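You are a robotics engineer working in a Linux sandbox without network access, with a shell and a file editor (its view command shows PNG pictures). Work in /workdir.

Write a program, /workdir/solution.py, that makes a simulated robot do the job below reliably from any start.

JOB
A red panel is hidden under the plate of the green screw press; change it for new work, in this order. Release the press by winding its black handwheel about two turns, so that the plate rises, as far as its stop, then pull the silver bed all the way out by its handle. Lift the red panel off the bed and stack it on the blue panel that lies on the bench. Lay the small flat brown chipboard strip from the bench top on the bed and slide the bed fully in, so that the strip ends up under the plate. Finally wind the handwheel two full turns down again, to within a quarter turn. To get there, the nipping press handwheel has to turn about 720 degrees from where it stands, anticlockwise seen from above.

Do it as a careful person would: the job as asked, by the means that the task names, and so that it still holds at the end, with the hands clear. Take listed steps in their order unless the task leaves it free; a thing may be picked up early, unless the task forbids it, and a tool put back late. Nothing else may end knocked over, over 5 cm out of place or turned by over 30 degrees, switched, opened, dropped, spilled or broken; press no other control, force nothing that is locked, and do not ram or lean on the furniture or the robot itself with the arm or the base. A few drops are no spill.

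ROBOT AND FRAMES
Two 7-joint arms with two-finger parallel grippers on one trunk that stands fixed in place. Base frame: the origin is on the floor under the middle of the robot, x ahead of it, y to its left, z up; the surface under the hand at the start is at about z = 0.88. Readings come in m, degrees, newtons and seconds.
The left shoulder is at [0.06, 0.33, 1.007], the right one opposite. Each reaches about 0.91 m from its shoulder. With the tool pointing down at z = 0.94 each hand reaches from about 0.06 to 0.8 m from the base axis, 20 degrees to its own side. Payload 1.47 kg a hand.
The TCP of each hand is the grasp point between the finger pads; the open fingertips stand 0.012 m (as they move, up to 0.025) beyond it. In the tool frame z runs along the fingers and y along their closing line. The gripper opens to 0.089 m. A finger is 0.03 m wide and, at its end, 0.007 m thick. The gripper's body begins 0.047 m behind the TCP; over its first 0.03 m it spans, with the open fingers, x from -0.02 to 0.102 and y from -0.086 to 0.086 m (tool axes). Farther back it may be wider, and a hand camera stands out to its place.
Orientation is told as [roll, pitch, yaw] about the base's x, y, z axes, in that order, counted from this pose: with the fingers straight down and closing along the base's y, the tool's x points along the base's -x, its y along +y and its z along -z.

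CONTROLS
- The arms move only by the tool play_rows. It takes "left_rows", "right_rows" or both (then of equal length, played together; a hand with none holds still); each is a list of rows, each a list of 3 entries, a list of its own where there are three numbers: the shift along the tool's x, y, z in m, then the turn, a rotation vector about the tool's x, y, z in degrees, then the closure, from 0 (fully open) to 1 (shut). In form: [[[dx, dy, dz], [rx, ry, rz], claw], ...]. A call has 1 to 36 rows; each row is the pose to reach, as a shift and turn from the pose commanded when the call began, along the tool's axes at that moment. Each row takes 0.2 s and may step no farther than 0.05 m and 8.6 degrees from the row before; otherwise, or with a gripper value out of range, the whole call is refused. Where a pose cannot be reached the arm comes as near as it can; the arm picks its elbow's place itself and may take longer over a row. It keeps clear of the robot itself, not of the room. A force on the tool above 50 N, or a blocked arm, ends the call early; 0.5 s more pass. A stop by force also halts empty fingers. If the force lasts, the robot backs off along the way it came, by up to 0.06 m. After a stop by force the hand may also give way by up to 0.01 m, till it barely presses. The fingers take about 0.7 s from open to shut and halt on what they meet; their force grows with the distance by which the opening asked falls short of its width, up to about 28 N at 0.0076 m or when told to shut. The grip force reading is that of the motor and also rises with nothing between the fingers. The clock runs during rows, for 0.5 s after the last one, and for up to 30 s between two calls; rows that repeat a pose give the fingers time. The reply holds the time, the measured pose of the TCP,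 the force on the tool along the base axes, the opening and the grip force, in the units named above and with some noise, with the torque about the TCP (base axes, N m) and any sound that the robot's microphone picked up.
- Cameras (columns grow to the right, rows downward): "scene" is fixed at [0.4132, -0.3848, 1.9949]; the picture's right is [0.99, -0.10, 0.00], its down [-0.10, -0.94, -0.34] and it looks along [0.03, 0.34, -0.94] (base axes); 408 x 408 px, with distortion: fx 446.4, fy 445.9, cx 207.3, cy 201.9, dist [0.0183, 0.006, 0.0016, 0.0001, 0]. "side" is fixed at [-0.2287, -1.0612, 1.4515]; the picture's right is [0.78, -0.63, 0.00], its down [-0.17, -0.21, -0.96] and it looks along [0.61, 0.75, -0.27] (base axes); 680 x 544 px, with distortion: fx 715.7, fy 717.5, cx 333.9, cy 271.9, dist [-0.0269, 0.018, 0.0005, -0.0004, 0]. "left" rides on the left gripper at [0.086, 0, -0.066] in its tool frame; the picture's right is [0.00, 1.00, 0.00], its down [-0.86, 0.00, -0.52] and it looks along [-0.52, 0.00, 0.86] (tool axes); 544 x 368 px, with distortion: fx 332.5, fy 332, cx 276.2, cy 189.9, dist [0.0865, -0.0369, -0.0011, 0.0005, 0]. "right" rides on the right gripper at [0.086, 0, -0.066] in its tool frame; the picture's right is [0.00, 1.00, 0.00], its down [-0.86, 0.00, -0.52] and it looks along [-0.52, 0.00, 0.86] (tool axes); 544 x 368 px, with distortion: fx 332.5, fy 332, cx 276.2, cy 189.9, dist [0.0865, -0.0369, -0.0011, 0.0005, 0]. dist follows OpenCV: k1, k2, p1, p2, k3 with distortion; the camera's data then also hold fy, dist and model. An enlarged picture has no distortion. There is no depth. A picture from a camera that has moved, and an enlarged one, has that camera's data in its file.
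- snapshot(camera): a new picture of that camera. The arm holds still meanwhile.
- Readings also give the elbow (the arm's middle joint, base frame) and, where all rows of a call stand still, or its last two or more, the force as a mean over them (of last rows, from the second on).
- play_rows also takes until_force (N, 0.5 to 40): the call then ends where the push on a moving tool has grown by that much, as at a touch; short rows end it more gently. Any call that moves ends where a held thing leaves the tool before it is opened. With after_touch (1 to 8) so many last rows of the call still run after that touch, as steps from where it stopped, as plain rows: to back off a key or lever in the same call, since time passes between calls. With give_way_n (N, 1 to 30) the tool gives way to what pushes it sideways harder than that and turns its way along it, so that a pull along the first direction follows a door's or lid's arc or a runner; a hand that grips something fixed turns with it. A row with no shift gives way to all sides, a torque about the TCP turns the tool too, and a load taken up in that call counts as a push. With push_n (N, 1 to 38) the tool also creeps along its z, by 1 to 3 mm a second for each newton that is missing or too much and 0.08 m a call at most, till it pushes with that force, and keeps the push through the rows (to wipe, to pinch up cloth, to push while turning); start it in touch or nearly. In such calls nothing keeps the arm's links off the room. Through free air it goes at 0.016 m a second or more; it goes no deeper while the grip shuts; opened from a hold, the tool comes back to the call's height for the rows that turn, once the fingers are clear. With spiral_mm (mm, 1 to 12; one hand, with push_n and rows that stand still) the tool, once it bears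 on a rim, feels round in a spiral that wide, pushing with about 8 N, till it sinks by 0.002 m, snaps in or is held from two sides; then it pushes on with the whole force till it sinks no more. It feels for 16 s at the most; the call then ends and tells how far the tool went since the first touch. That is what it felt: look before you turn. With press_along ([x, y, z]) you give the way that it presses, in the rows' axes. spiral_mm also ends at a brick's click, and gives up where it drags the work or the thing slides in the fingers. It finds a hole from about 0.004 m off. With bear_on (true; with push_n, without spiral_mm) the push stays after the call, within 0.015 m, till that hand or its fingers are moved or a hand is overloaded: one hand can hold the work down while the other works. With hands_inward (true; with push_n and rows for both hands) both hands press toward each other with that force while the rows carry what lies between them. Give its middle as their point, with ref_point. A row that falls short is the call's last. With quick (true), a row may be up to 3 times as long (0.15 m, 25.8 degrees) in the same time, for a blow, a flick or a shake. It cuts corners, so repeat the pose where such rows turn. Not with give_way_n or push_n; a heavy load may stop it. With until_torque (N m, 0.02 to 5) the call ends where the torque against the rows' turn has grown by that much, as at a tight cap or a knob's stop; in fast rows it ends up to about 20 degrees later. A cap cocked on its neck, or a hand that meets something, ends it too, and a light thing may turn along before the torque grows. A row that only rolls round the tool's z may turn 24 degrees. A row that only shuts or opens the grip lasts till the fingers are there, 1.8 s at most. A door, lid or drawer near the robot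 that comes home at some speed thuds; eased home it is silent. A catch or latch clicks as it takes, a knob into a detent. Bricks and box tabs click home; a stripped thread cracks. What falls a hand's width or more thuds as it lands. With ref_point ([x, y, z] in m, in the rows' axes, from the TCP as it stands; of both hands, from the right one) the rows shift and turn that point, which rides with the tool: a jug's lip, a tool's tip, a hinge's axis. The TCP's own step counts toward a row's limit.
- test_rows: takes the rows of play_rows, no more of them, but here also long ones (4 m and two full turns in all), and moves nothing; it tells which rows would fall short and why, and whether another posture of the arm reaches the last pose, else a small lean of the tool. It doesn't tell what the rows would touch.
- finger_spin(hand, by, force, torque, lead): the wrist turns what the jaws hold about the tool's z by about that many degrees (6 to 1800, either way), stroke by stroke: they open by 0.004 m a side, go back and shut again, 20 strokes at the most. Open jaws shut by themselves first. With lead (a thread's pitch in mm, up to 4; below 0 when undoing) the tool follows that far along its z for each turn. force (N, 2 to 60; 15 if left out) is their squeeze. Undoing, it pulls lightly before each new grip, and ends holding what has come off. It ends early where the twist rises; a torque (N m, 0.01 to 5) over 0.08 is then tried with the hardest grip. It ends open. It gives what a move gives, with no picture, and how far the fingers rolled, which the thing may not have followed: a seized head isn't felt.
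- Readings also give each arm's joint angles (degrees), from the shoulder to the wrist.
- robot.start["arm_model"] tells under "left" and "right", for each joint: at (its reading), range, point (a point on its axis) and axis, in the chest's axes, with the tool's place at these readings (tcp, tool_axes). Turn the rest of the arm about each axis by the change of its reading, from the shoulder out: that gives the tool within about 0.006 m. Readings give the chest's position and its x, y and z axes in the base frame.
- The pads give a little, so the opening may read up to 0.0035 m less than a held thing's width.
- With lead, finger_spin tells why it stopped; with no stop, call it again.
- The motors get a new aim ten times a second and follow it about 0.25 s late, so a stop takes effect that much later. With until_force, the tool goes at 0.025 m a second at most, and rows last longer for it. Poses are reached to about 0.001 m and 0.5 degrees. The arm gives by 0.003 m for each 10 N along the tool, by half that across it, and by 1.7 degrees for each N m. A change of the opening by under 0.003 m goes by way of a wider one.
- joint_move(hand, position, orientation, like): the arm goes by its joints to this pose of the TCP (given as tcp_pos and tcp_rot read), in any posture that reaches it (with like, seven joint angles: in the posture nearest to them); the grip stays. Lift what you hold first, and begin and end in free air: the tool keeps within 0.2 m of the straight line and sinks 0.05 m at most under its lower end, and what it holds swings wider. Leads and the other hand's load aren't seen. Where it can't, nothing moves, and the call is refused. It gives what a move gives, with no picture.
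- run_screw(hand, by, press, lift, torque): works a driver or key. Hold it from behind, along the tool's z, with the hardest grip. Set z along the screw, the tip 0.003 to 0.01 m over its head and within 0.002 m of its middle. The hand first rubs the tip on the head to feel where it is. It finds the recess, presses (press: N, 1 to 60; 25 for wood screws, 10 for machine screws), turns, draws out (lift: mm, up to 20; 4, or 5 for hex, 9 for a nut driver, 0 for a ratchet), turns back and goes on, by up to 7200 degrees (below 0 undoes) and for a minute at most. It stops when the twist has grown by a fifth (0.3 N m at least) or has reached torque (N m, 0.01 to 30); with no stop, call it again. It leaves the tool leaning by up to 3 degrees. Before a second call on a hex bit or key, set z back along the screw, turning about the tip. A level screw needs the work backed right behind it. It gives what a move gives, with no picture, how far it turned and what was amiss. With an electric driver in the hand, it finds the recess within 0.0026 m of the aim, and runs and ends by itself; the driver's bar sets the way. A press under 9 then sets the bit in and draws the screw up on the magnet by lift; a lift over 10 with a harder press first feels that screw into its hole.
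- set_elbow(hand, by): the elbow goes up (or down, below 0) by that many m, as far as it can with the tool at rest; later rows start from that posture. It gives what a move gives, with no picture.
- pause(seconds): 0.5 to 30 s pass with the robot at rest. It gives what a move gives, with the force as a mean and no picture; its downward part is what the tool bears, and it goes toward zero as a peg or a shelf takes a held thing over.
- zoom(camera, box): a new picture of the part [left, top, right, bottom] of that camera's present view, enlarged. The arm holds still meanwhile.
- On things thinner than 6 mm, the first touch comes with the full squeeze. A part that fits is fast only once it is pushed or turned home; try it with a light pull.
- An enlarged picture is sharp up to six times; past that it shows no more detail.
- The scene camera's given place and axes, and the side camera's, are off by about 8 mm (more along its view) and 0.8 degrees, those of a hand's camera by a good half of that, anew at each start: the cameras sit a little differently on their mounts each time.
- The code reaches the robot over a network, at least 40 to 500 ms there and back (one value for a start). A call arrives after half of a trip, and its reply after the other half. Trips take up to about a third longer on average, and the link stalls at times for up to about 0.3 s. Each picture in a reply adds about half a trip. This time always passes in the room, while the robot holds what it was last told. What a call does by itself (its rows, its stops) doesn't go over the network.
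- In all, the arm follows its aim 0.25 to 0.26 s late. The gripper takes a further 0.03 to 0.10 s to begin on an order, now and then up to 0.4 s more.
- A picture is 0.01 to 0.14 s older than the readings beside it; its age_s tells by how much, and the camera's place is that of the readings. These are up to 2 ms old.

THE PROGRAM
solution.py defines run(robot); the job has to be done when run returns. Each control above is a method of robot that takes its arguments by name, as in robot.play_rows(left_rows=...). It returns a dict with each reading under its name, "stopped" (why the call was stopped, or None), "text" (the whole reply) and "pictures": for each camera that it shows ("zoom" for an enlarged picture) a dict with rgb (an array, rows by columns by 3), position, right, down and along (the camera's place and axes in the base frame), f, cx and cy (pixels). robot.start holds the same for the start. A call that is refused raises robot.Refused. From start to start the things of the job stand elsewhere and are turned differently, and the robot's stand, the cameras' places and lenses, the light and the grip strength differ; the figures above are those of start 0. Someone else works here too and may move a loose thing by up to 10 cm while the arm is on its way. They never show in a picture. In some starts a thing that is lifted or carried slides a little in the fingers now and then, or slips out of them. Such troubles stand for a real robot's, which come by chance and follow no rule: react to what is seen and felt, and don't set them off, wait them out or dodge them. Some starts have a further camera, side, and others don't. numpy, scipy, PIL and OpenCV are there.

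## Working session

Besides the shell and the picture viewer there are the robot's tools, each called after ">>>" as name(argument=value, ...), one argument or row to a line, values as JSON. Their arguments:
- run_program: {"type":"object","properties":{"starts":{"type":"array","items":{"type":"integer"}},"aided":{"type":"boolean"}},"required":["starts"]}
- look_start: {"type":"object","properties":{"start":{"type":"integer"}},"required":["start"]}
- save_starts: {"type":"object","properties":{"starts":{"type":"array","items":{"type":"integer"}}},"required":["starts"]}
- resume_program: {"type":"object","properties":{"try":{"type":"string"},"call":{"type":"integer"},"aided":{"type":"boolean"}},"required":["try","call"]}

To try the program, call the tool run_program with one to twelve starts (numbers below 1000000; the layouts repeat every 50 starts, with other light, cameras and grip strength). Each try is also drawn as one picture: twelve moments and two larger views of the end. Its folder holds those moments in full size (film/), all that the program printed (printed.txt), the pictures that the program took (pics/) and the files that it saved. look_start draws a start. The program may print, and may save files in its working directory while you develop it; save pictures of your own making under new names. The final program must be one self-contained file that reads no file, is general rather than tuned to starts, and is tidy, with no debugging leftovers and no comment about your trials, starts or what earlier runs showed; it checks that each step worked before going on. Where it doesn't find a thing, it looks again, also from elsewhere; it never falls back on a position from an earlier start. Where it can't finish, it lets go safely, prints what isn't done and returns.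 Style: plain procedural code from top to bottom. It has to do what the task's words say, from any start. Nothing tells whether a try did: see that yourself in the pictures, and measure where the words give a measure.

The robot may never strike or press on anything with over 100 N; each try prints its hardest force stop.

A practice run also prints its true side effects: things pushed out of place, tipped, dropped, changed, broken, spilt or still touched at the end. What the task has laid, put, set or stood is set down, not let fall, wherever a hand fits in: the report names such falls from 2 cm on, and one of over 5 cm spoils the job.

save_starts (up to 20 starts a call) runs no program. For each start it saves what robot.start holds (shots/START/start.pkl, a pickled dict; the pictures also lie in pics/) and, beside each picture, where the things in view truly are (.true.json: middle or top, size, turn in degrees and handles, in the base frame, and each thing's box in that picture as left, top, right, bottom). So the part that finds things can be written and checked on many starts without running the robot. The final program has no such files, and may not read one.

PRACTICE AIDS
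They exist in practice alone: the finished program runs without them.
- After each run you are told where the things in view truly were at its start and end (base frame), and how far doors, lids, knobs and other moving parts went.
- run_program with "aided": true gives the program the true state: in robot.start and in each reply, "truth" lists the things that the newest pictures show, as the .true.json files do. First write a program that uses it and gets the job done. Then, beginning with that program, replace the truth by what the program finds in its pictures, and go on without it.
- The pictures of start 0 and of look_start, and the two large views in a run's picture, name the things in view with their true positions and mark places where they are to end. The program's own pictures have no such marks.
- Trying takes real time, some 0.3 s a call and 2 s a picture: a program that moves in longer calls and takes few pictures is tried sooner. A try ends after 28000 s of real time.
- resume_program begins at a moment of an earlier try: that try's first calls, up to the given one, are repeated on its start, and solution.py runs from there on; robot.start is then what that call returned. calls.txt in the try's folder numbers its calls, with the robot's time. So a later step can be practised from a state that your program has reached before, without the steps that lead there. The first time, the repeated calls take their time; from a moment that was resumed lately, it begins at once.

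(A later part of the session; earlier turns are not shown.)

```bash
cd /workdir && ls && cat p1_motion.py
```

```text
__pycache__
build.sh
dev.py
e.py
kin.py
lib0.py
mont.py
off.py
p1_motion.py
p2_camera.py
p3_find.py
p4_press.py
pics
runs
shots
solution.py
start0
t1.py
t2.py
t3.py
t4.py
t5.py
t6.py
tab.py
v
"""Change the work in the nipping press: wind up, bed out, red panel onto the blue one, strip in, wind down."""
import cv2
import numpy as np
from scipy.ndimage import map_coordinates
from scipy.optimize import least_squares, minimize
from scipy.spatial.transform import Rotation

HANDS = ("left", "right")
SIDE = {"left": 1.0, "right": -1.0}
UP = np.array([0.0, 0.0, 1.0])
TOOL_DOWN = np.diag([-1.0, 1.0, -1.0])
FULL_OPENING = 0.089
BENCH_HEIGHT = 0.88

# The things of the job, in metres. Heights count from the bench, lengths from the press's screw toward its back.
PANEL = (0.16, 0.11, 0.010)
STRIP = (0.07, 0.03, 0.004)
WHEEL_RADIUS, WHEEL_HEIGHT = 0.10, 0.262
BED_HEIGHT, BED_FRONT, BED_HALF_WIDTH, BED_TRAVEL = 0.042, -0.15, 0.095, 0.15
HANDLE_BAR, HANDLE_HALF_WIDTH = -0.19, 0.045
PLATE_HALF = (0.068, 0.09)
BASE_HALF_WIDTH = 0.15

# What the program knows: the robot, its last reply, the poses commanded, and what the cameras have found.
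known = {}


class Trouble(Exception):
    """A step cannot be finished."""


# ---------------------------------------------------------------- geometry

def heading(degrees):
    return np.array([np.cos(np.radians(degrees)), np.sin(np.radians(degrees)), 0.0])


def about(axis, degrees):
    return Rotation.from_rotvec(np.asarray(axis, float) * np.radians(degrees)).as_matrix()


def wrap(degrees, period=360.0):
    return (degrees + period / 2) % period - period / 2


def tool_axes(yaw, lean=0.0):
    """Fingers down with the camera on the side `yaw`; with `lean` the fingers swing up toward that side."""
    along = heading(yaw) * np.sin(np.radians(lean)) - UP * np.cos(np.radians(lean))
    camera_side = heading(yaw) * np.cos(np.radians(lean)) + UP * np.sin(np.radians(lean))
    return np.column_stack([camera_side, np.cross(along, camera_side), along])


def angle_between(a, b):
    return np.degrees(Rotation.from_matrix(a.T @ b).magnitude())


def shifted(pose, by):
    return pose[0] + by, pose[1]


# ---------------------------------------------------------------- arm model

def arm_frames(hand, joints):
    """The tool's pose and each joint's point and axis at these joint angles."""
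    model = known["arm_model"][hand]
    turn, shift = np.eye(3), known["chest"].copy()
    points, axes = [], []
    for point, axis, zero, angle in zip(model["point"], model["axis"], model["at"], joints):
        points.append(turn @ point + shift)
        axes.append(turn @ axis)
        step = cv2.Rodrigues(np.radians(angle - zero) * np.array(axis))[0]
        shift = shift + turn @ (point - step @ point)
        turn = turn @ step
    return turn @ model["tcp"] + shift, turn @ np.array(model["tool_axes"]).T, np.array(points), np.array(axes)


def solve_arm(hand, pose, seed=None):
    """Joint angles for a pose, elbow up and well inside the joint ranges, or None where it is out of reach."""
    low, high = np.array(known["arm_model"][hand]["range"]).T + [[10], [-10]]
    low[3] = 32
    if seed is None:
        reach = pose[0] - 0.2 * pose[1][:, 2] - arm_frames(hand, np.zeros(7))[2][0]
        seed = [-SIDE[hand] * np.degrees(np.arctan2(reach[1], reach[0])), 15, 0, 85, 0, 50, 0]
    joints = np.array(seed, float)
    for count in range(60):
        position, axes, joint_points, joint_axes = arm_frames(hand, joints)
        miss = np.r_[pose[0] - position, 0.3 * cv2.Rodrigues(pose[1] @ axes.T)[0].ravel()]
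        if count > 10 and np.linalg.norm(miss) < 5e-4:
            return joints
        jacobian = np.vstack([np.cross(joint_axes, position - joint_points).T, 0.3 * joint_axes.T])
        inverse = jacobian.T @ np.linalg.inv(jacobian @ jacobian.T + 1e-4 * np.eye(6))
        step = np.degrees(inverse @ miss)
        if count < 20:
            step -= 0.3 * (np.eye(7) - inverse @ jacobian)[:, 2] * joints[2]
        joints = np.clip(joints + step * min(1.0, 15 / max(np.abs(step).max(), 1e-9)), low, high)
    return None


# ---------------------------------------------------------------- moving

def measured(hand):
    reply = known["reply"]
    axes = Rotation.from_euler("xyz", reply[hand + "_tcp_rot"], degrees=True).as_matrix() @ TOOL_DOWN
    return np.array(reply[hand + "_tcp_pos"]), axes


def force(hand):
    reply = known["reply"]
    return np.array(reply.get(hand + "_mean force", reply[hand + "_wrist_force"]))


def opening(hand):
    return known["reply"][hand + "_gripper_width"]


def settle(hands=HANDS):
    """Let the arms come to rest and take their measured poses as the commanded ones."""
    known["reply"] = known["robot"].pause(seconds=0.5)
    for hand in hands:
        known["aim"][hand] = measured(hand)


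def play(routes, step=0.045, turn=8.3, **options):
    """Lead the hands through their routes together; returns why the motion ended early, or None.

    A route is a list of poses (position, axes); a third entry sets the opening from there on.
    """
    rows = {hand: [] for hand in routes}
    last = {hand: known["aim"][hand] for hand in routes}
    width = {hand: known["width"][hand] for hand in routes}
    for goals in zip(*routes.values()):
        count = 1
        for hand, goal in zip(routes, goals):
            count = max(count, np.linalg.norm(goal[0] - last[hand][0]) / step,
                        angle_between(goal[1], last[hand][1]) / turn)
        count = int(np.ceil(count - 1e-6))
        for hand, goal in zip(routes, goals):
            position, axes = last[hand]
            swing = Rotation.from_matrix(axes.T @ goal[1]).as_rotvec()
            width[hand] = goal[2] if len(goal) > 2 else width[hand]
            for part in np.arange(1, count + 1) / count:
                rows[hand].append((position + part * (goal[0] - position),
                                   axes @ Rotation.from_rotvec(part * swing).as_matrix(), width[hand]))
            last[hand] = goal[:2]
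    for first in range(0, len(next(iter(rows.values()))), 36):
        batch = {hand: rows[hand][first:first + 36] for hand in routes}
        arguments = {}
        for hand in routes:
            origin, axes = known["aim"][hand]
            arguments[hand + "_rows"] = [
                [(axes.T @ (p - origin)).tolist(), Rotation.from_matrix(axes.T @ r).as_rotvec(degrees=True).tolist(),
                 float(np.clip(1 - w / FULL_OPENING, 0, 1))] for p, r, w in batch[hand]]
        reply = known["reply"] = known["robot"].play_rows(**arguments, **options)
        ended = reply["stopped"] or ("out of reach" if "out of reach" in reply["text"] else None)
        for hand in routes:
            known["aim"][hand] = measured(hand) if ended or "push_n" in options else batch[hand][-1][:2]
            known["width"][hand] = batch[hand][-1][2]
            if ended and len({row[2] for row in batch[hand]}) > 1:
                known["width"][hand] = opening(hand)
        if ended:
            return ended
    return None


def travel(routes, **options):
    """A motion through free air, which has to arrive."""
    ended = play(routes, **options)
    if ended:
        raise Trouble("a hand did not get through: " + ended)


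def set_opening(hand, width):
    play({hand: [(*known["aim"][hand], width)]})


def repose(hand, pose):
    """Take the arm by its joints to a pose high over the bench, in its regular posture."""
    joints = solve_arm(hand, pose)
    if joints is None:
        raise Trouble("the %s arm does not reach its place" % hand)
    angles = Rotation.from_matrix(pose[1] @ TOOL_DOWN).as_euler("xyz", degrees=True)
    known["reply"] = known["robot"].joint_move(hand=hand, position=pose[0].tolist(), orientation=angles.tolist(),
                                               like=joints.tolist())
    known["aim"][hand] = measured(hand)


def rest_pose(hand):
    return np.array([0.42, 0.30 * SIDE[hand], 1.22]), tool_axes(0, 25)


def wake(robot):
    start = robot.start
    known.clear()
    known.update(robot=robot, reply=start, arm_model=start["arm_model"], chest=np.array(start["chest position"]))
    known["aim"] = {hand: measured(hand) for hand in HANDS}
    known["width"] = {hand: opening(hand) for hand in HANDS}
    known["mount"] = {hand: np.zeros(6) for hand in HANDS}
    known["bench"] = BENCH_HEIGHT
```

```bash
cd /workdir && cat p2_camera.py p3_find.py
```

```text
# ---------------------------------------------------------------- cameras

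def as_view(camera, picture):
    """A picture, with the part that the hand's own fingers cover marked as unseen."""
    view = dict(picture, camera=camera, rgb=np.asarray(picture["rgb"], np.float32))
    view["axes"] = np.column_stack([picture["right"], picture["down"], picture["along"]])
    view["seen"] = np.ones(view["rgb"].shape[:2], np.uint8)
    if camera in HANDS:
        position, axes = measured(camera)
        half = opening(camera) / 2
        for side in (-1, 1):
            corners = [[x, side * (half + y), z] for x in (-0.018, 0.018)
                       for y, z in ((-0.003, 0.029 - 0.25 * half), (0.013, 0.029 - 0.25 * half),
                                    (-0.003, -0.04), (0.03, -0.04))]
            outline = project(view, position + np.array(corners) @ axes.T, np.zeros(6))
            cv2.fillConvexPoly(view["seen"], cv2.convexHull(np.clip(outline, -2000, 2000).astype(np.int32)), 0)
    return view


def look(camera):
    return as_view(camera, known["robot"].snapshot(camera=camera)["pictures"][camera])


def camera_place(view, error=None):
    """The camera's position and axes, corrected by the error of its mount."""
    if error is None:
        error = known["mount"].get(view["camera"], np.zeros(6))
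    return view["position"] + view["axes"] @ error[:3], view["axes"] @ cv2.Rodrigues(error[3:])[0]


def project(view, points, error=None):
    position, axes = camera_place(view, error)
    local = (points - position) @ axes
    depth = np.maximum(local[..., 2], 1e-3)
    x, y = np.clip(local[..., 0] / depth, -1.25, 1.25), np.clip(local[..., 1] / depth, -1.0, 1.0)
    k1, k2, p1, p2, k3 = view.get("dist", np.zeros(5))
    r2 = x * x + y * y
    radial = 1 + r2 * (k1 + r2 * (k2 + r2 * k3))
    u = x * radial + 2 * p1 * x * y + p2 * (r2 + 2 * x * x)
    v = y * radial + 2 * p2 * x * y + p1 * (r2 + 2 * y * y)
    return np.stack([view["cx"] + view["f"] * u, view["cy"] + view.get("fy", view["f"]) * v], -1)


def colours(view, points):
    """The colour that the view shows at each of these points in the room; NaN where it does not see them."""
    pixels = project(view, points).reshape(-1, 2).astype(np.float32)
    count = len(pixels)
    pixels = np.resize(pixels, (count // 1024 + 1, 1024, 2))
    rgb = cv2.remap(view["rgb"], pixels, None, cv2.INTER_LINEAR, borderMode=cv2.BORDER_REPLICATE).reshape(-1, 3)
    seen = cv2.remap(view["seen"], pixels, None, cv2.INTER_NEAREST).ravel()
    rgb[seen == 0] = np.nan
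    return rgb[:count].reshape(points.shape)


def plane_grid(low, high, z, cell):
    """Points of a level plane, as a picture whose rows run along x and whose columns run along y."""
    x, y = np.meshgrid(np.arange(low[0], high[0], cell), np.arange(low[1], high[1], cell), indexing="ij")
    return np.stack([x, y, np.full_like(x, z)], -1)


def texture(rgb):
    """Fine grain of a top view as an 8-bit picture, and where it shows bare wood."""
    seen = np.isfinite(rgb[..., 0])
    rgb = np.nan_to_num(rgb) + 1
    wood = seen & (rgb[..., 0] > 1.2 * rgb[..., 2]) & (rgb[..., 0] < 1.45 * rgb[..., 1]) & (rgb[..., 1] > 50)
    wood = cv2.morphologyEx(wood.astype(np.uint8), cv2.MORPH_CLOSE, np.ones((3, 3)))
    grey, weight = np.log(rgb.sum(-1)), wood.astype(np.float32)
    smooth = cv2.GaussianBlur(grey * weight, (0, 0), 6) / (cv2.GaussianBlur(weight, (0, 0), 6) + 1e-6)
    grain = cv2.GaussianBlur((grey - smooth) * weight, (0, 0), 1.0)
    return np.clip(128 + 900 * grain, 0, 255).astype(np.uint8), cv2.erode(wood, np.ones((15, 15)))


def shared_marks(first, second, grid, reach):
    """Marks in the wood that two top views both show: where each of them puts them."""
    (image_a, wood_a), (image_b, wood_b) = first, second
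    marks = cv2.goodFeaturesToTrack(image_a, 80, 0.02, 14, mask=wood_a & wood_b, blockSize=9)
    pairs = []
    for column, row in ([] if marks is None else marks[:, 0].astype(int)):
        border = 12 + reach
        if min(row, column, image_a.shape[0] - 1 - row, image_a.shape[1] - 1 - column) < border:
            continue
        patch = image_a[row - 12:row + 13, column - 12:column + 13]
        around = image_b[row - border:row + border + 1, column - border:column + border + 1]
        match = cv2.matchTemplate(around, patch, cv2.TM_CCOEFF_NORMED)
        i, j = np.unravel_index(match.argmax(), match.shape)
        if match[i, j] < 0.7 or min(i, j) == 0 or max(i, j) == 2 * reach:
            continue
        fine = [0.5 * (a - c) / (a - 2 * b + c - 1e-9) for a, b, c in (match[i - 1:i + 2, j], match[i, j - 1:j + 2])]
        slip = (np.array([i, j]) - reach + fine) * (grid[1, 0, 0] - grid[0, 0, 0])
        pairs.append((grid[row, column], grid[row, column] + np.r_[slip, 0]))
    return np.array(pairs).reshape(-1, 2, 3)


def calibrate(views):
    """Find the errors of the hand cameras' mounts and the bench's height, so that all views of the wood agree."""
    guess = np.r_[known["mount"]["left"], known["mount"]["right"], known["bench"]]
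    spread = np.r_[np.tile([0.005] * 3 + [0.009] * 3, 2), 0.005]
    usual = np.r_[np.zeros(12), BENCH_HEIGHT]
    agreeing = 0
    for reach in (20, 5):
        grid = plane_grid((0.2, -0.62), (0.8, 0.62), known["bench"], 0.0015)
        tops = [texture(colours(view, grid)) for view in views]
        links = []
        for a in range(len(views)):
            for b in range(a):
                marks = shared_marks(tops[a], tops[b], grid, reach)
                if len(marks) >= 4:
                    places = camera_place(views[a]), camera_place(views[b])
                    links.append([(views[index], (marks[:, end] - places[end][0]) @ places[end][1])
                                  for end, index in enumerate((a, b))])

        def misses(values):
            mounts = {"left": values[:6], "right": values[6:12]}
            result = [0.0005 * (values - usual) / spread]
            for link in links:
                spots = []
                for view, rays in link:
                    position, axes = camera_place(view, mounts[view["camera"]])
                    rays = rays @ axes.T
                    spots.append(position[:2] + rays[:, :2] * (values[12] - position[2]) / rays[:, 2:])
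                result.append((spots[0] - spots[1]).ravel())
            return np.concatenate(result)

        for scale in (0.004, 0.0006):
            guess = least_squares(misses, guess, loss="cauchy", f_scale=scale, x_scale=spread).x
        known["mount"], known["bench"] = {"left": guess[:6], "right": guess[6:12]}, guess[12]
        agreeing = np.sum(np.abs(misses(guess)[13:]).reshape(-1, 2).max(1) < 0.001)
    return agreeing


# ---------------------------------------------------------------- finding things

def ramp(value, zero, one):
    return np.clip((value - zero) / (one - zero), 0, 1)


def mean_of_seen(values, axis=0, otherwise=np.nan):
    values = np.asarray(values)
    count = np.isfinite(values).sum(axis)
    return np.where(count > 0, np.nansum(values, axis) / np.maximum(count, 1), otherwise)


def on_press(along, across, height, press=None):
    """Points given in the press's own axes, in the base frame."""
    x, y, yaw = known["press"] if press is None else press
    along, across, height = (np.asarray(value, float)[..., None] for value in (along, across, height))
    return np.array([x, y, known["bench"]]) + along * heading(yaw) + across * heading(yaw + 90) + height * UP


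def black_tube(views, middles, directions, radius, margin):
    """How well a black tube runs through these points: black inside its silhouette, something else outside."""
    scores = []
    for view in views:
        sideways = np.cross(directions, middles - view["position"])
        sideways /= np.linalg.norm(sideways, axis=-1, keepdims=True)
        edges = []
        for sign in (-1, 1):
            inner = np.log(colours(view, middles + sign * (radius - margin) * sideways) + 15)
            outer = np.log(colours(view, middles + sign * (radius + margin) * sideways) + 15)
            tint = np.abs(inner[..., 0] - inner[..., 1]) + np.maximum(inner[..., 1] - inner[..., 2], 0)
            black = ramp(inner[..., 1], np.log(165), np.log(115)) * ramp(tint, 0.2, 0.08)
            step = outer - inner
            edges.append(black * np.tanh(np.maximum(step.mean(-1), 0) + 2 * np.ptp(step, axis=-1)))
        scores.append(np.sqrt(edges[0] * edges[1]))
    return np.nansum(scores, (0, -1)) / np.maximum(np.isfinite(scores).sum((0, -1)), middles.shape[-2])


def wheel_score(views, centres, margin=0.003):
    outward = np.array([heading(angle) for angle in range(0, 360, 10)])
    return black_tube(views, centres[..., None, :] + WHEEL_RADIUS * outward, np.cross(UP, outward), 0.0085, margin)


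def handle_score(views, press, pulled):
    along = np.r_[np.full(9, HANDLE_BAR), np.tile(HANDLE_BAR + np.array([0.012, 0.018, 0.024]), 2)]
    across = np.r_[np.linspace(-0.033, 0.033, 9), np.repeat([-HANDLE_HALF_WIDTH, HANDLE_HALF_WIDTH], 3)]
    directions = np.array([heading(press[2] + 90)] * 9 + [heading(press[2])] * 6)
    return black_tube(views, on_press(along - pulled, across, BED_HEIGHT, press), directions, 0.005, 0.003)


def polish(score, guess, steps):
    """The top of `score` near `guess`."""
    simplex = np.vstack([guess, guess + np.diag(steps)])
    best = minimize(lambda values: -score(values), guess, method="Nelder-Mead",
                    options=dict(initial_simplex=simplex, xatol=1e-4, fatol=1e-4, maxfev=250))
    return best.x, -best.fun


def find_press(views):
    """The place of the press's screw and its turn (x, y, yaw), from its handwheel and the bed's handle."""
    centres = plane_grid((0.55, -0.4), (0.95, 0.4), known["bench"] + WHEEL_HEIGHT, 0.007).reshape(-1, 3)
    centre = centres[wheel_score(views, centres, 0.005).argmax()]
    place, _ = polish(lambda xy: wheel_score(views, np.r_[xy, centre[2]]), centre[:2], [0.004, 0.004])
    yaw = max(np.arange(-40, 40, 0.5), key=lambda trial: handle_score(views, (*place, trial), 0.0))

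    def scores(values):
        return wheel_score(views, np.r_[values[:2], centre[2]]), handle_score(views, values * [1, 1, 200], 0.0)

    values, _ = polish(lambda trial: sum(scores(trial)), np.r_[place, yaw / 200], [0.002] * 3)
    return values * [1, 1, 200] if min(scores(values)) > 0.25 else None


def find_bed(views):
    """How far the bed is pulled out."""
    places = np.arange(-0.01, BED_TRAVEL + 0.01, 0.001)
    scores = [handle_score(views, known["press"], pulled) for pulled in places]
    return places[np.argmax(scores)] if max(scores) > 0.3 else None


def find_peg(view):
    """The angle of the wheel's wooden peg, anticlockwise from the press's front."""
    angles = np.arange(-180.0, 180.0)
    turns = np.radians(angles)[:, None]
    line = on_press(-WHEEL_RADIUS * np.cos(turns), -WHEEL_RADIUS * np.sin(turns),
                    WHEEL_HEIGHT + np.linspace(0.02, 0.085, 12))
    sideways = np.cross(line - view["position"], UP)
    sideways /= np.linalg.norm(sideways, axis=-1, keepdims=True)

    def brown(offset):
        red, green, blue = np.moveaxis(np.log(colours(view, line + offset * sideways) + 5), -1, 0)
        return np.nan_to_num(ramp(red - green, 0.24, 0.36) * ramp((green - blue) / (np.abs(red - green) + 0.05), 0.3, 0.5))

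    scores = (brown(-0.007) + brown(0) + brown(0.007) - brown(-0.015) - brown(0.015)).mean(1) / 3
    scores = np.convolve(np.r_[scores[-3:], scores, scores[:3]], np.ones(7) / 7, "valid")
    return angles[scores.argmax()] if scores.max() > 0.4 else None


def wood_colour(view):
    """The logarithm of the bench's colour in this view."""
    rgb = np.log(view["rgb"][view["seen"] > 0][::7] + 5)
    warmth, redness = rgb[:, 0] - rgb[:, 2], rgb[:, 0] - rgb[:, 1]
    wood = (warmth > 0.2) & (warmth < 0.8) & (redness < 0.28) & (rgb[:, 1] > np.log(70))
    return np.median(rgb[wood], 0) if wood.sum() > 200 else np.log([200, 175, 135])


def likeness(kind, view, grid):
    """How much each point of a level plane looks like that thing, from 0 to 1; NaN where that cannot be told."""
    rgb = np.log(colours(view, grid) + 5)
    red, green, blue = np.moveaxis(rgb, -1, 0)
    if kind == "blue":
        return ramp(blue - red, 0.06, 0.26)
    if kind == "red":
        return ramp(red - green, 0.28, 0.5) * ramp((green - blue) / (np.abs(red - green) + 0.05), 0.55, 0.35)
    red, green, blue = np.moveaxis(rgb - wood_colour(view), -1, 0)
    greyness = blue - (red + green) / 2
    alike = ramp(greyness, 0.035, 0.105) * ramp(greyness, 0.29, 0.22) * ramp(red - green, -0.16, -0.11)
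    return np.where(green < -0.75, np.nan, alike)


def outline(size, spacing):
    """Points round a rectangle about the origin, and the outward direction at each."""
    points, outward = [], []
    for axis in (0, 1):
        count = int(size[1 - axis] / spacing)
        for sign in (-1, 1):
            for along in (np.arange(count) + 0.5) / count - 0.5:
                points.append(np.roll([sign * size[axis] / 2, along * size[1 - axis]], axis))
                outward.append(np.roll([sign, 0.0], axis))
    return np.array(points), np.array(outward)


def fit_flat(kind, size, views, middle, yaw):
    """Fit the thing's outline near a guess: its middle, its yaw, how clear its edges are and the share of them seen."""
    reach = np.hypot(*size[:2]) / 2 + 0.025
    grid = plane_grid(middle[:2] - reach, middle[:2] + reach, middle[2], 0.001)
    alike = mean_of_seen([likeness(kind, view, grid) for view in views])
    points, outward = outline(size, 0.004)

    def edges(values, depths):
        """The step in likeness across the outline; `values` are x, y, yaw / 1000 and the blur that widens it."""
        turn = about(UP, values[2] * 1000)[:2, :2]
        samples = []
        for depth in np.r_[-depths, depths] + values[3]:
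            cells = (values[:2] + (points + depth * outward) @ turn.T - grid[0, 0, :2]) * 1000
            samples.append(map_coordinates(alike, cells.T, order=1, cval=np.nan))
        return np.mean(samples[:len(depths)], 0) - np.mean(samples[len(depths):], 0)

    values = np.r_[middle[:2], yaw / 1000, 0.0]
    for depths in (np.array([0.002, 0.005, 0.008]), np.array([0.001, 0.002, 0.003])):
        values, _ = polish(lambda trial: np.nan_to_num(edges(trial, depths)).mean() - (trial[3] / (0.1 * size[1])) ** 2,
                           values, [0.002, 0.002, 0.003, -0.001])
    contrast = edges(values, np.array([0.003, 0.004]))
    return dict(middle=np.r_[values[:2], middle[2]], yaw=wrap(values[2] * 1000, 180), size=size,
                clear=float(mean_of_seen(contrast, otherwise=0)), share=np.isfinite(contrast).mean())


def find_flat(kind, views, floor, near=None, within=0.16, least=0.45):
    """A flat oblong thing that lies on the level `floor`; its `middle` is that of its top face."""
    size, cell = (STRIP, 0.002) if kind == "strip" else (PANEL, 0.004)
    low, high = ((0.12, -0.7), (0.78, 0.7)) if near is None else (near[:2] - within - 0.1, near[:2] + within + 0.1)
    grid = plane_grid(low, high, floor + size[2], cell)
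    alike = mean_of_seen([likeness(kind, view, grid) for view in views]).astype(np.float32)
    inside_map, outside_map = np.nan_to_num(alike, nan=0.3), np.nan_to_num(alike, nan=0.15)
    reach = int(np.hypot(*size[:2]) / 2 / cell) + 5
    offsets = np.stack(np.mgrid[-reach:reach + 1, -reach:reach + 1], -1) * cell
    yaws, scores = np.arange(0, 180, 7.5), []
    for yaw in yaws:
        beyond = (np.abs(offsets @ about(UP, yaw)[:2, :2]) - np.array(size[:2]) / 2).max(-1)
        inner, outer = beyond < -0.5 * cell, (beyond > 0.5 * cell) & (beyond < 4 * cell)
        scores.append(cv2.filter2D(inside_map, -1, np.float32(inner / inner.sum()))
                      - cv2.filter2D(outside_map, -1, np.float32(outer / outer.sum())))
    best, best_yaw = np.max(scores, 0), yaws[np.argmax(scores, 0)]
    if near is not None:
        best[np.linalg.norm(grid[..., :2] - near[:2], axis=-1) > within] = 0
    fits = []
    for _ in range(4):
        index = np.unravel_index(best.argmax(), best.shape)
        if best[index] < 0.3:
            break
        fits.append(fit_flat(kind, size, views, grid[index], best_yaw[index]))
        best[np.linalg.norm(grid - grid[index], axis=-1) < size[0] / 2] = 0
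    fits = [fit for fit in fits if fit["clear"] > least and fit["share"] > 0.4]
    return max(fits, key=lambda fit: fit["clear"] * np.sqrt(fit["share"]), default=None)
```

```bash
cd /workdir && cat p4_press.py dev.py e.py off.py build.sh
```

```text
# ---------------------------------------------------------------- first look

def rest(hands=HANDS):
    """Raise the hands straight up and take them to their resting places, open."""
    routes = {}
    for hand in hands:
        position, axes = known["aim"][hand]
        routes[hand] = [(np.r_[position[:2], max(position[2], known["bench"] + 0.12)], axes),
                        (*rest_pose(hand), FULL_OPENING)]
    travel(routes)
    for hand in hands:
        regular = solve_arm(hand, rest_pose(hand))
        if np.abs(regular - known["reply"][hand + "_joint angles"]).max() > 45:
            repose(hand, rest_pose(hand))


def survey():
    """Look over the bench with both hand cameras, calibrate them, and find the press."""
    pictures = known["robot"].start["pictures"]
    views = [as_view(hand, pictures[hand]) for hand in HANDS if hand in pictures]
    for hand in HANDS:
        repose(hand, rest_pose(hand))
    views += [look(hand) for hand in HANDS]
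    first_of_press = len(views)
    for sideways, turned in ((0.0, 0), (0.07, 10), (-0.07, -10)):
        for (x, y, z), yaw, lean in (((0.53, 0.17, 1.31), 12, 62), ((0.46, 0.17, 1.11), 15, 45)):
            travel({hand: [(np.array([x, y * SIDE[hand] + sideways, z]), tool_axes(turned - yaw * SIDE[hand], lean),
                            FULL_OPENING)] for hand in HANDS})
            views += [look(hand) for hand in HANDS]
        if calibrate(views) >= 60:
            known["press"] = find_press(views[first_of_press:])
            if known["press"] is not None:
                return views
    raise Trouble("the press was not found")


# ---------------------------------------------------------------- the handwheel

def rim_pose(angle, clear=0.0):
    """The right hand, level, with the rim between its fingers at this angle from the front, or `clear` outside it."""
    radius = WHEEL_RADIUS + 0.002 + clear
    position = on_press(-radius * np.cos(np.radians(angle)), -radius * np.sin(np.radians(angle)), WHEEL_HEIGHT)
    yaw = known["press"][2] + 25 + 0.4 * angle
    return position, np.column_stack([heading(yaw + 90), UP, heading(yaw)])


def wheel_standby():
    return np.array([0.52, -0.17, known["bench"] + 0.35]), rim_pose(15)[1]


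def watch_pose(aside=0.0):
    return on_press(-0.25, 0.16 + aside, 0.45), tool_axes(known["press"][2] - 31 - 150 * aside, 80)


def read_wheel():
    """Bring the count of how far the wheel has been turned up to date, from where its peg is seen."""
    for aside in (0.0, 0.05, -0.05):
        if np.linalg.norm(known["aim"]["left"][0] - watch_pose(aside)[0]) > 0.01:
            travel({"left": [(*watch_pose(aside), FULL_OPENING)]})
        peg = find_peg(look("left"))
        if peg is not None:
            known["wound"] = known.get("wound", 0.0) + wrap(peg - known.get("peg", peg))
            known["peg"] = peg
            return
    raise Trouble("the handwheel's peg is not to be seen")


def off_rim():
    """The route by which the right hand opens and draws straight out from the wheel, and the angle it is at."""
    position, axes = known["aim"]["right"]
    offset = (position - on_press(0, 0, WHEEL_HEIGHT)) * [1, 1, 0]
    angle = wrap(np.degrees(np.arctan2(-offset[1], -offset[0])) - known["press"][2])
    if np.linalg.norm(offset) > WHEEL_RADIUS + 0.045:
        return [], angle
    return [(position, axes, 0.045), (rim_pose(angle, 0.055)[0], axes)], angle


def take_rim(angle):
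    route, now = off_rim()
    route += [rim_pose(part, 0.055) for part in np.linspace(now, angle, int(abs(angle - now) / 15) + 2)[1:]]
    route += [rim_pose(angle, 0.025), rim_pose(angle, 0.008), rim_pose(angle), (*rim_pose(angle), 0.012)]
    return play({"right": route}) is None and 0.012 < opening("right") < 0.024


def feel_for_stop(degrees):
    """Turn the held wheel slowly on, anticlockwise; True where it is held up twice in a row at the same place."""
    centre = on_press(0, 0, WHEEL_HEIGHT)
    while degrees > 2:
        position, axes = known["aim"]["right"]
        turns = [about(UP, part) for part in np.arange(2.0, degrees + 0.1, 2.0)]
        ended = play({"right": [(centre + turn @ (position - centre), turn @ axes) for turn in turns]}, until_force=11)
        gone = np.degrees(np.linalg.norm(known["aim"]["right"][0] - position) / WHEEL_RADIUS)
        if not ended or "force" not in ended:
            return False
        if gone < 2.5:
            return True
        degrees -= gone
    return False


def wind(degrees, to_stop):
    """Turn the wheel by its rim, stroke by stroke, by `degrees` anticlockwise, and on to its stop if asked."""
    way = np.sign(degrees)
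    first, last = (-36, 46)[::int(way)]
    rest()
    repose("right", wheel_standby())
    travel({"left": [(*watch_pose(), FULL_OPENING)], "right": [(*shifted(rim_pose(15, 0.1), 0.03 * UP), 0.045)]})
    read_wheel()
    goal = known["wound"] + degrees
    at_stop, idle = False, 0
    while not (at_stop if to_stop else abs(goal - known["wound"]) < 8 or way * (goal - known["wound"]) < 0):
        before = known["wound"]
        remaining = way * (goal - before)
        if idle == 4 or remaining < -120:
            raise Trouble("the handwheel does not turn as it should")
        start = first
        if abs(wrap(known["peg"] - start)) < 33:
            start = known["peg"] + 33 * way
        span = float(np.clip(remaining - 10 * to_stop, 0, way * (last - start)))
        if take_rim(start):
            angles = start + way * np.linspace(0, span, int(span / 12) + 2)[1:]
            ended = play({"right": [rim_pose(angle) for angle in angles]}) if span > 0 else None
            room = way * (last - start) - span
            if to_stop and not ended and room > 6:
                at_stop = feel_for_stop(min(room, 36))
        read_wheel()
        at_stop = at_stop and way * (goal - known["wound"]) < 45
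        idle = idle + 1 if way * (known["wound"] - before) < 4 else 0
    route, angle = off_rim()
    travel({"right": route + [shifted(rim_pose(angle, 0.1), 0.03 * UP), wheel_standby()]})
    read_wheel()
    if abs(goal - known["wound"]) > (120 if to_stop else 30):
        raise Trouble("the handwheel did not stay where it was turned to")
    repose("right", rest_pose("right"))
    rest()


# ---------------------------------------------------------------- the bed

def handle_pose(pulled):
    """A hand from above with the bar of the bed's handle between its fingers."""
    yaw = known["press"][2]
    axes = about(heading(yaw + 90), -12) @ tool_axes(yaw + 90)
    return on_press(HANDLE_BAR - pulled, 0, BED_HEIGHT) - 0.009 * axes[:, 2], axes


def read_bed(hand="right"):
    """See how far the bed is out, from over its handle."""
    for aside in (0.0, 0.05, -0.05):
        position, axes = handle_pose(known.get("pulled", 0.0))
        travel({hand: [(position + [-0.04, aside, 0.14], axes, 0.07)]})
        pulled = find_bed([look(hand)])
        if pulled is not None:
            known["pulled"] = pulled
            return pulled
    raise Trouble("the bed's handle is not to be seen")


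def slide_bed(goal, hand="right"):
    """Slide the bed by its handle till it is `goal` out; at either end it is eased against its stop."""
    to_stop = goal in (0.0, BED_TRAVEL)
    for _ in range(4):
        pulled = read_bed(hand)
        way = np.sign(goal - pulled) if not to_stop else (1 if goal else -1)
        travel({hand: [(*shifted(handle_pose(pulled), 0.03 * UP), 0.032)]})
        arrived = False
        if not play({hand: [handle_pose(pulled)]}, step=0.005, until_force=8):
            set_opening(hand, 0.0)
            if 0.005 < opening(hand) < 0.016:
                near = goal - way * 0.01 * to_stop
                arrived = way * (near - pulled) <= 0 or not play({hand: [handle_pose(near)]}, step=0.015)
                if arrived and to_stop:
                    arrived = bool(play({hand: [handle_pose(goal + way * 0.012)]}, step=0.002, until_force=14))
        position, axes = known["aim"][hand]
        known["pulled"] = (handle_pose(0)[0] - position) @ heading(known["press"][2])
        travel({hand: [(position, axes, 0.032), (position + 0.04 * UP, axes)]})
        if abs(read_bed(hand) - goal) < 0.005 and arrived:
            return
    raise Trouble("the bed does not slide to where it should")


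# ---- dev hooks
import pickle as _pk, time as _tm
_LOG=open('log.txt','w'); _PICS=[]
def log(*a):
    print(*[np.round(x,4).tolist() if isinstance(x,np.ndarray) else (round(float(x),4) if isinstance(x,(float,np.floating)) else x) for x in a],file=_LOG,flush=True)
class Spy:
    def __init__(s,r): s._r=r; s.Refused=r.Refused; s.start=r.start; s.n=0; s.truth={}
    def __getattr__(s,name):
        def f(**kw):
            import traceback
            who='>'.join(x.name for x in traceback.extract_stack()[-5:-1] if x.name not in('play','travel','<module>','run','_run_code','run_path','_run_module_code'))
            s.n+=1
            try: r=getattr(s._r,name)(**kw)
            except s.Refused as e: log(s.n,who,name,'REFUSED',e); raise
            o={k:v for k,v in kw.items() if not k.endswith('_rows') and k not in('position','orientation','like')}
            hs=[h for h in HANDS if h+'_rows' in kw or kw.get('hand')==h]
            log(s.n,f"t={r.get('time')}",who,'' if name=='play_rows' else name,o or '',*[f"| {h[0]} n={len(kw.get(h+'_rows',[]))} p={r[h+'_tcp_pos']} F={r.get(h+'_mean force',r[h+'_wrist_force'])} w={r[h+'_gripper_width']} g={r[h+'_grasp_force']} q={[int(x) for x in r[h+'_joint angles']]}".replace(', ',',') for h in hs if h+'_tcp_pos' in r])
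            for l in r['text'].split('\n'):
                if not l.startswith(('left_','right_','time','chest','stops so far','picture')) and 'joints allow' not in l and name not in('snapshot','zoom'): log('    >',l[:220])
            if name in('snapshot','zoom'):
                _PICS.append((s.n,who,kw["camera"],r["pictures"],{"truth":r.get("truth",[]),"w":{h:opening(h) for h in HANDS}}))
                for t in r.get("truth",[]):
                    if "handwheel" in t["name"] and "wheel" in who: log("    true wheel",t["now"],"known before",known.get("wound"))
            for t in r.get('truth',[]): s.truth.setdefault(t['name'],[]).append(t)
            s.last=r
            return r
        return f
def dump(robot):
    ps=[(n,w,c,{k:{**p,'rgb':cv2.imencode('.png',np.ascontiguousarray(p['rgb']))[1]} for k,p in pics.items()},r) for n,w,c,pics,r in _PICS]
    _pk.dump({'start':robot.start,'pics':ps,'known':{k:v for k,v in known.items() if k not in('robot','reply')}},open('log.pkl','wb'))

def resume(robot,run):
    old=_pk.load(open(f'/workdir/runs/{run}/log.pkl','rb'))['known']
    robot.start['arm_model']=old['arm_model']
    wake(robot)
    known.update({k:v for k,v in old.items() if k not in('aim','width')})
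def run(robot):
    robot=Spy(robot); wake(robot)
    try:
        survey(); log('press',known['press'],known['bench'])
        wind(720,True); log('wound',known['wound'])
        slide_bed(BED_TRAVEL); log('bed',known['pulled'])
        rest()
        travel({h:[(on_press(-.2,.13*SIDE[h],.2),tool_axes(0,15))] for h in HANDS})
        for h in HANDS: look(h)
    finally: dump(robot)
# offline helpers
import pickle,glob,sys,time,json
import numpy as np,cv2
np.set_printoptions(precision=4,suppress=True,linewidth=160)
import os
for f in sorted(glob.glob('/workdir/p[0-9]_*.py')): exec(open(f).read())
BENCH_HEIGHT=0.88
CAM=np.array([0.086,0,-0.066])
def fake_reply(h,p,w):
    c=np.column_stack([p['right'],p['down'],p['along']])
    T=np.array([[0,1,0],[-.856,0,-.517],[-.517,0,.856]]).T
    R=c@T.T; pos=p['position']-R@CAM
    known['reply']={h+'_tcp_pos':pos,h+'_tcp_rot':Rotation.from_matrix(R@TOOL_DOWN).as_euler('xyz',degrees=True),h+'_gripper_width':w}
def load(run):
    d=pickle.load(open(f'/workdir/runs/{run}/log.pkl','rb'))
    known.clear(); known.update(mount={'left':np.zeros(6),'right':np.zeros(6)},bench=0.88,arm_model=d['start'].get('arm_model'),chest=np.array([0,0,1.007]))
    V=[]
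    for h in HANDS:
        if h in d['start'].get('pictures',{}):
            known['reply']=d['start']; V.append(dict(as_view(h,d['start']['pictures'][h]),n=0,who='start',truth=d['start'].get('truth',[])))
    for n,who,c,pics,r in d['pics']:
        p=dict(list(pics.values())[0]); p['rgb']=cv2.imdecode(p['rgb'],1)
        if c in HANDS: fake_reply(c,p,r.get('w',{}).get(c,0.089))
        V.append(dict(as_view(c,p),n=n,who=who,truth=r.get('truth',[])))
    return d,V
def true_things(s):
    T={}
    for f in glob.glob(f'/workdir/shots/{s}/pics/*.true.json'):
        for t in json.load(open(f))['things']:
            if 'handwheel' in t['name']: T['press']=np.array(t['pivot'])
            if 'offcut' in t['name']: T['strip']=(np.array(t['centre']),t['yaw']+90)
            if 'panel' in t['name'] and abs(t['centre'][2]-.885)<.002 and t['centre'][0]<.6: T['blue']=(np.array(t['centre']),t['yaw'])
    return T
def save(name,rgb):
    cv2.imwrite('/workdir/v/'+name,np.clip(np.nan_to_num(rgb),0,255).astype(np.uint8)[...,::-1])
cat p[0-9]_*.py dev.py e.py > solution.py; python3 -m py_compile solution.py; date
```

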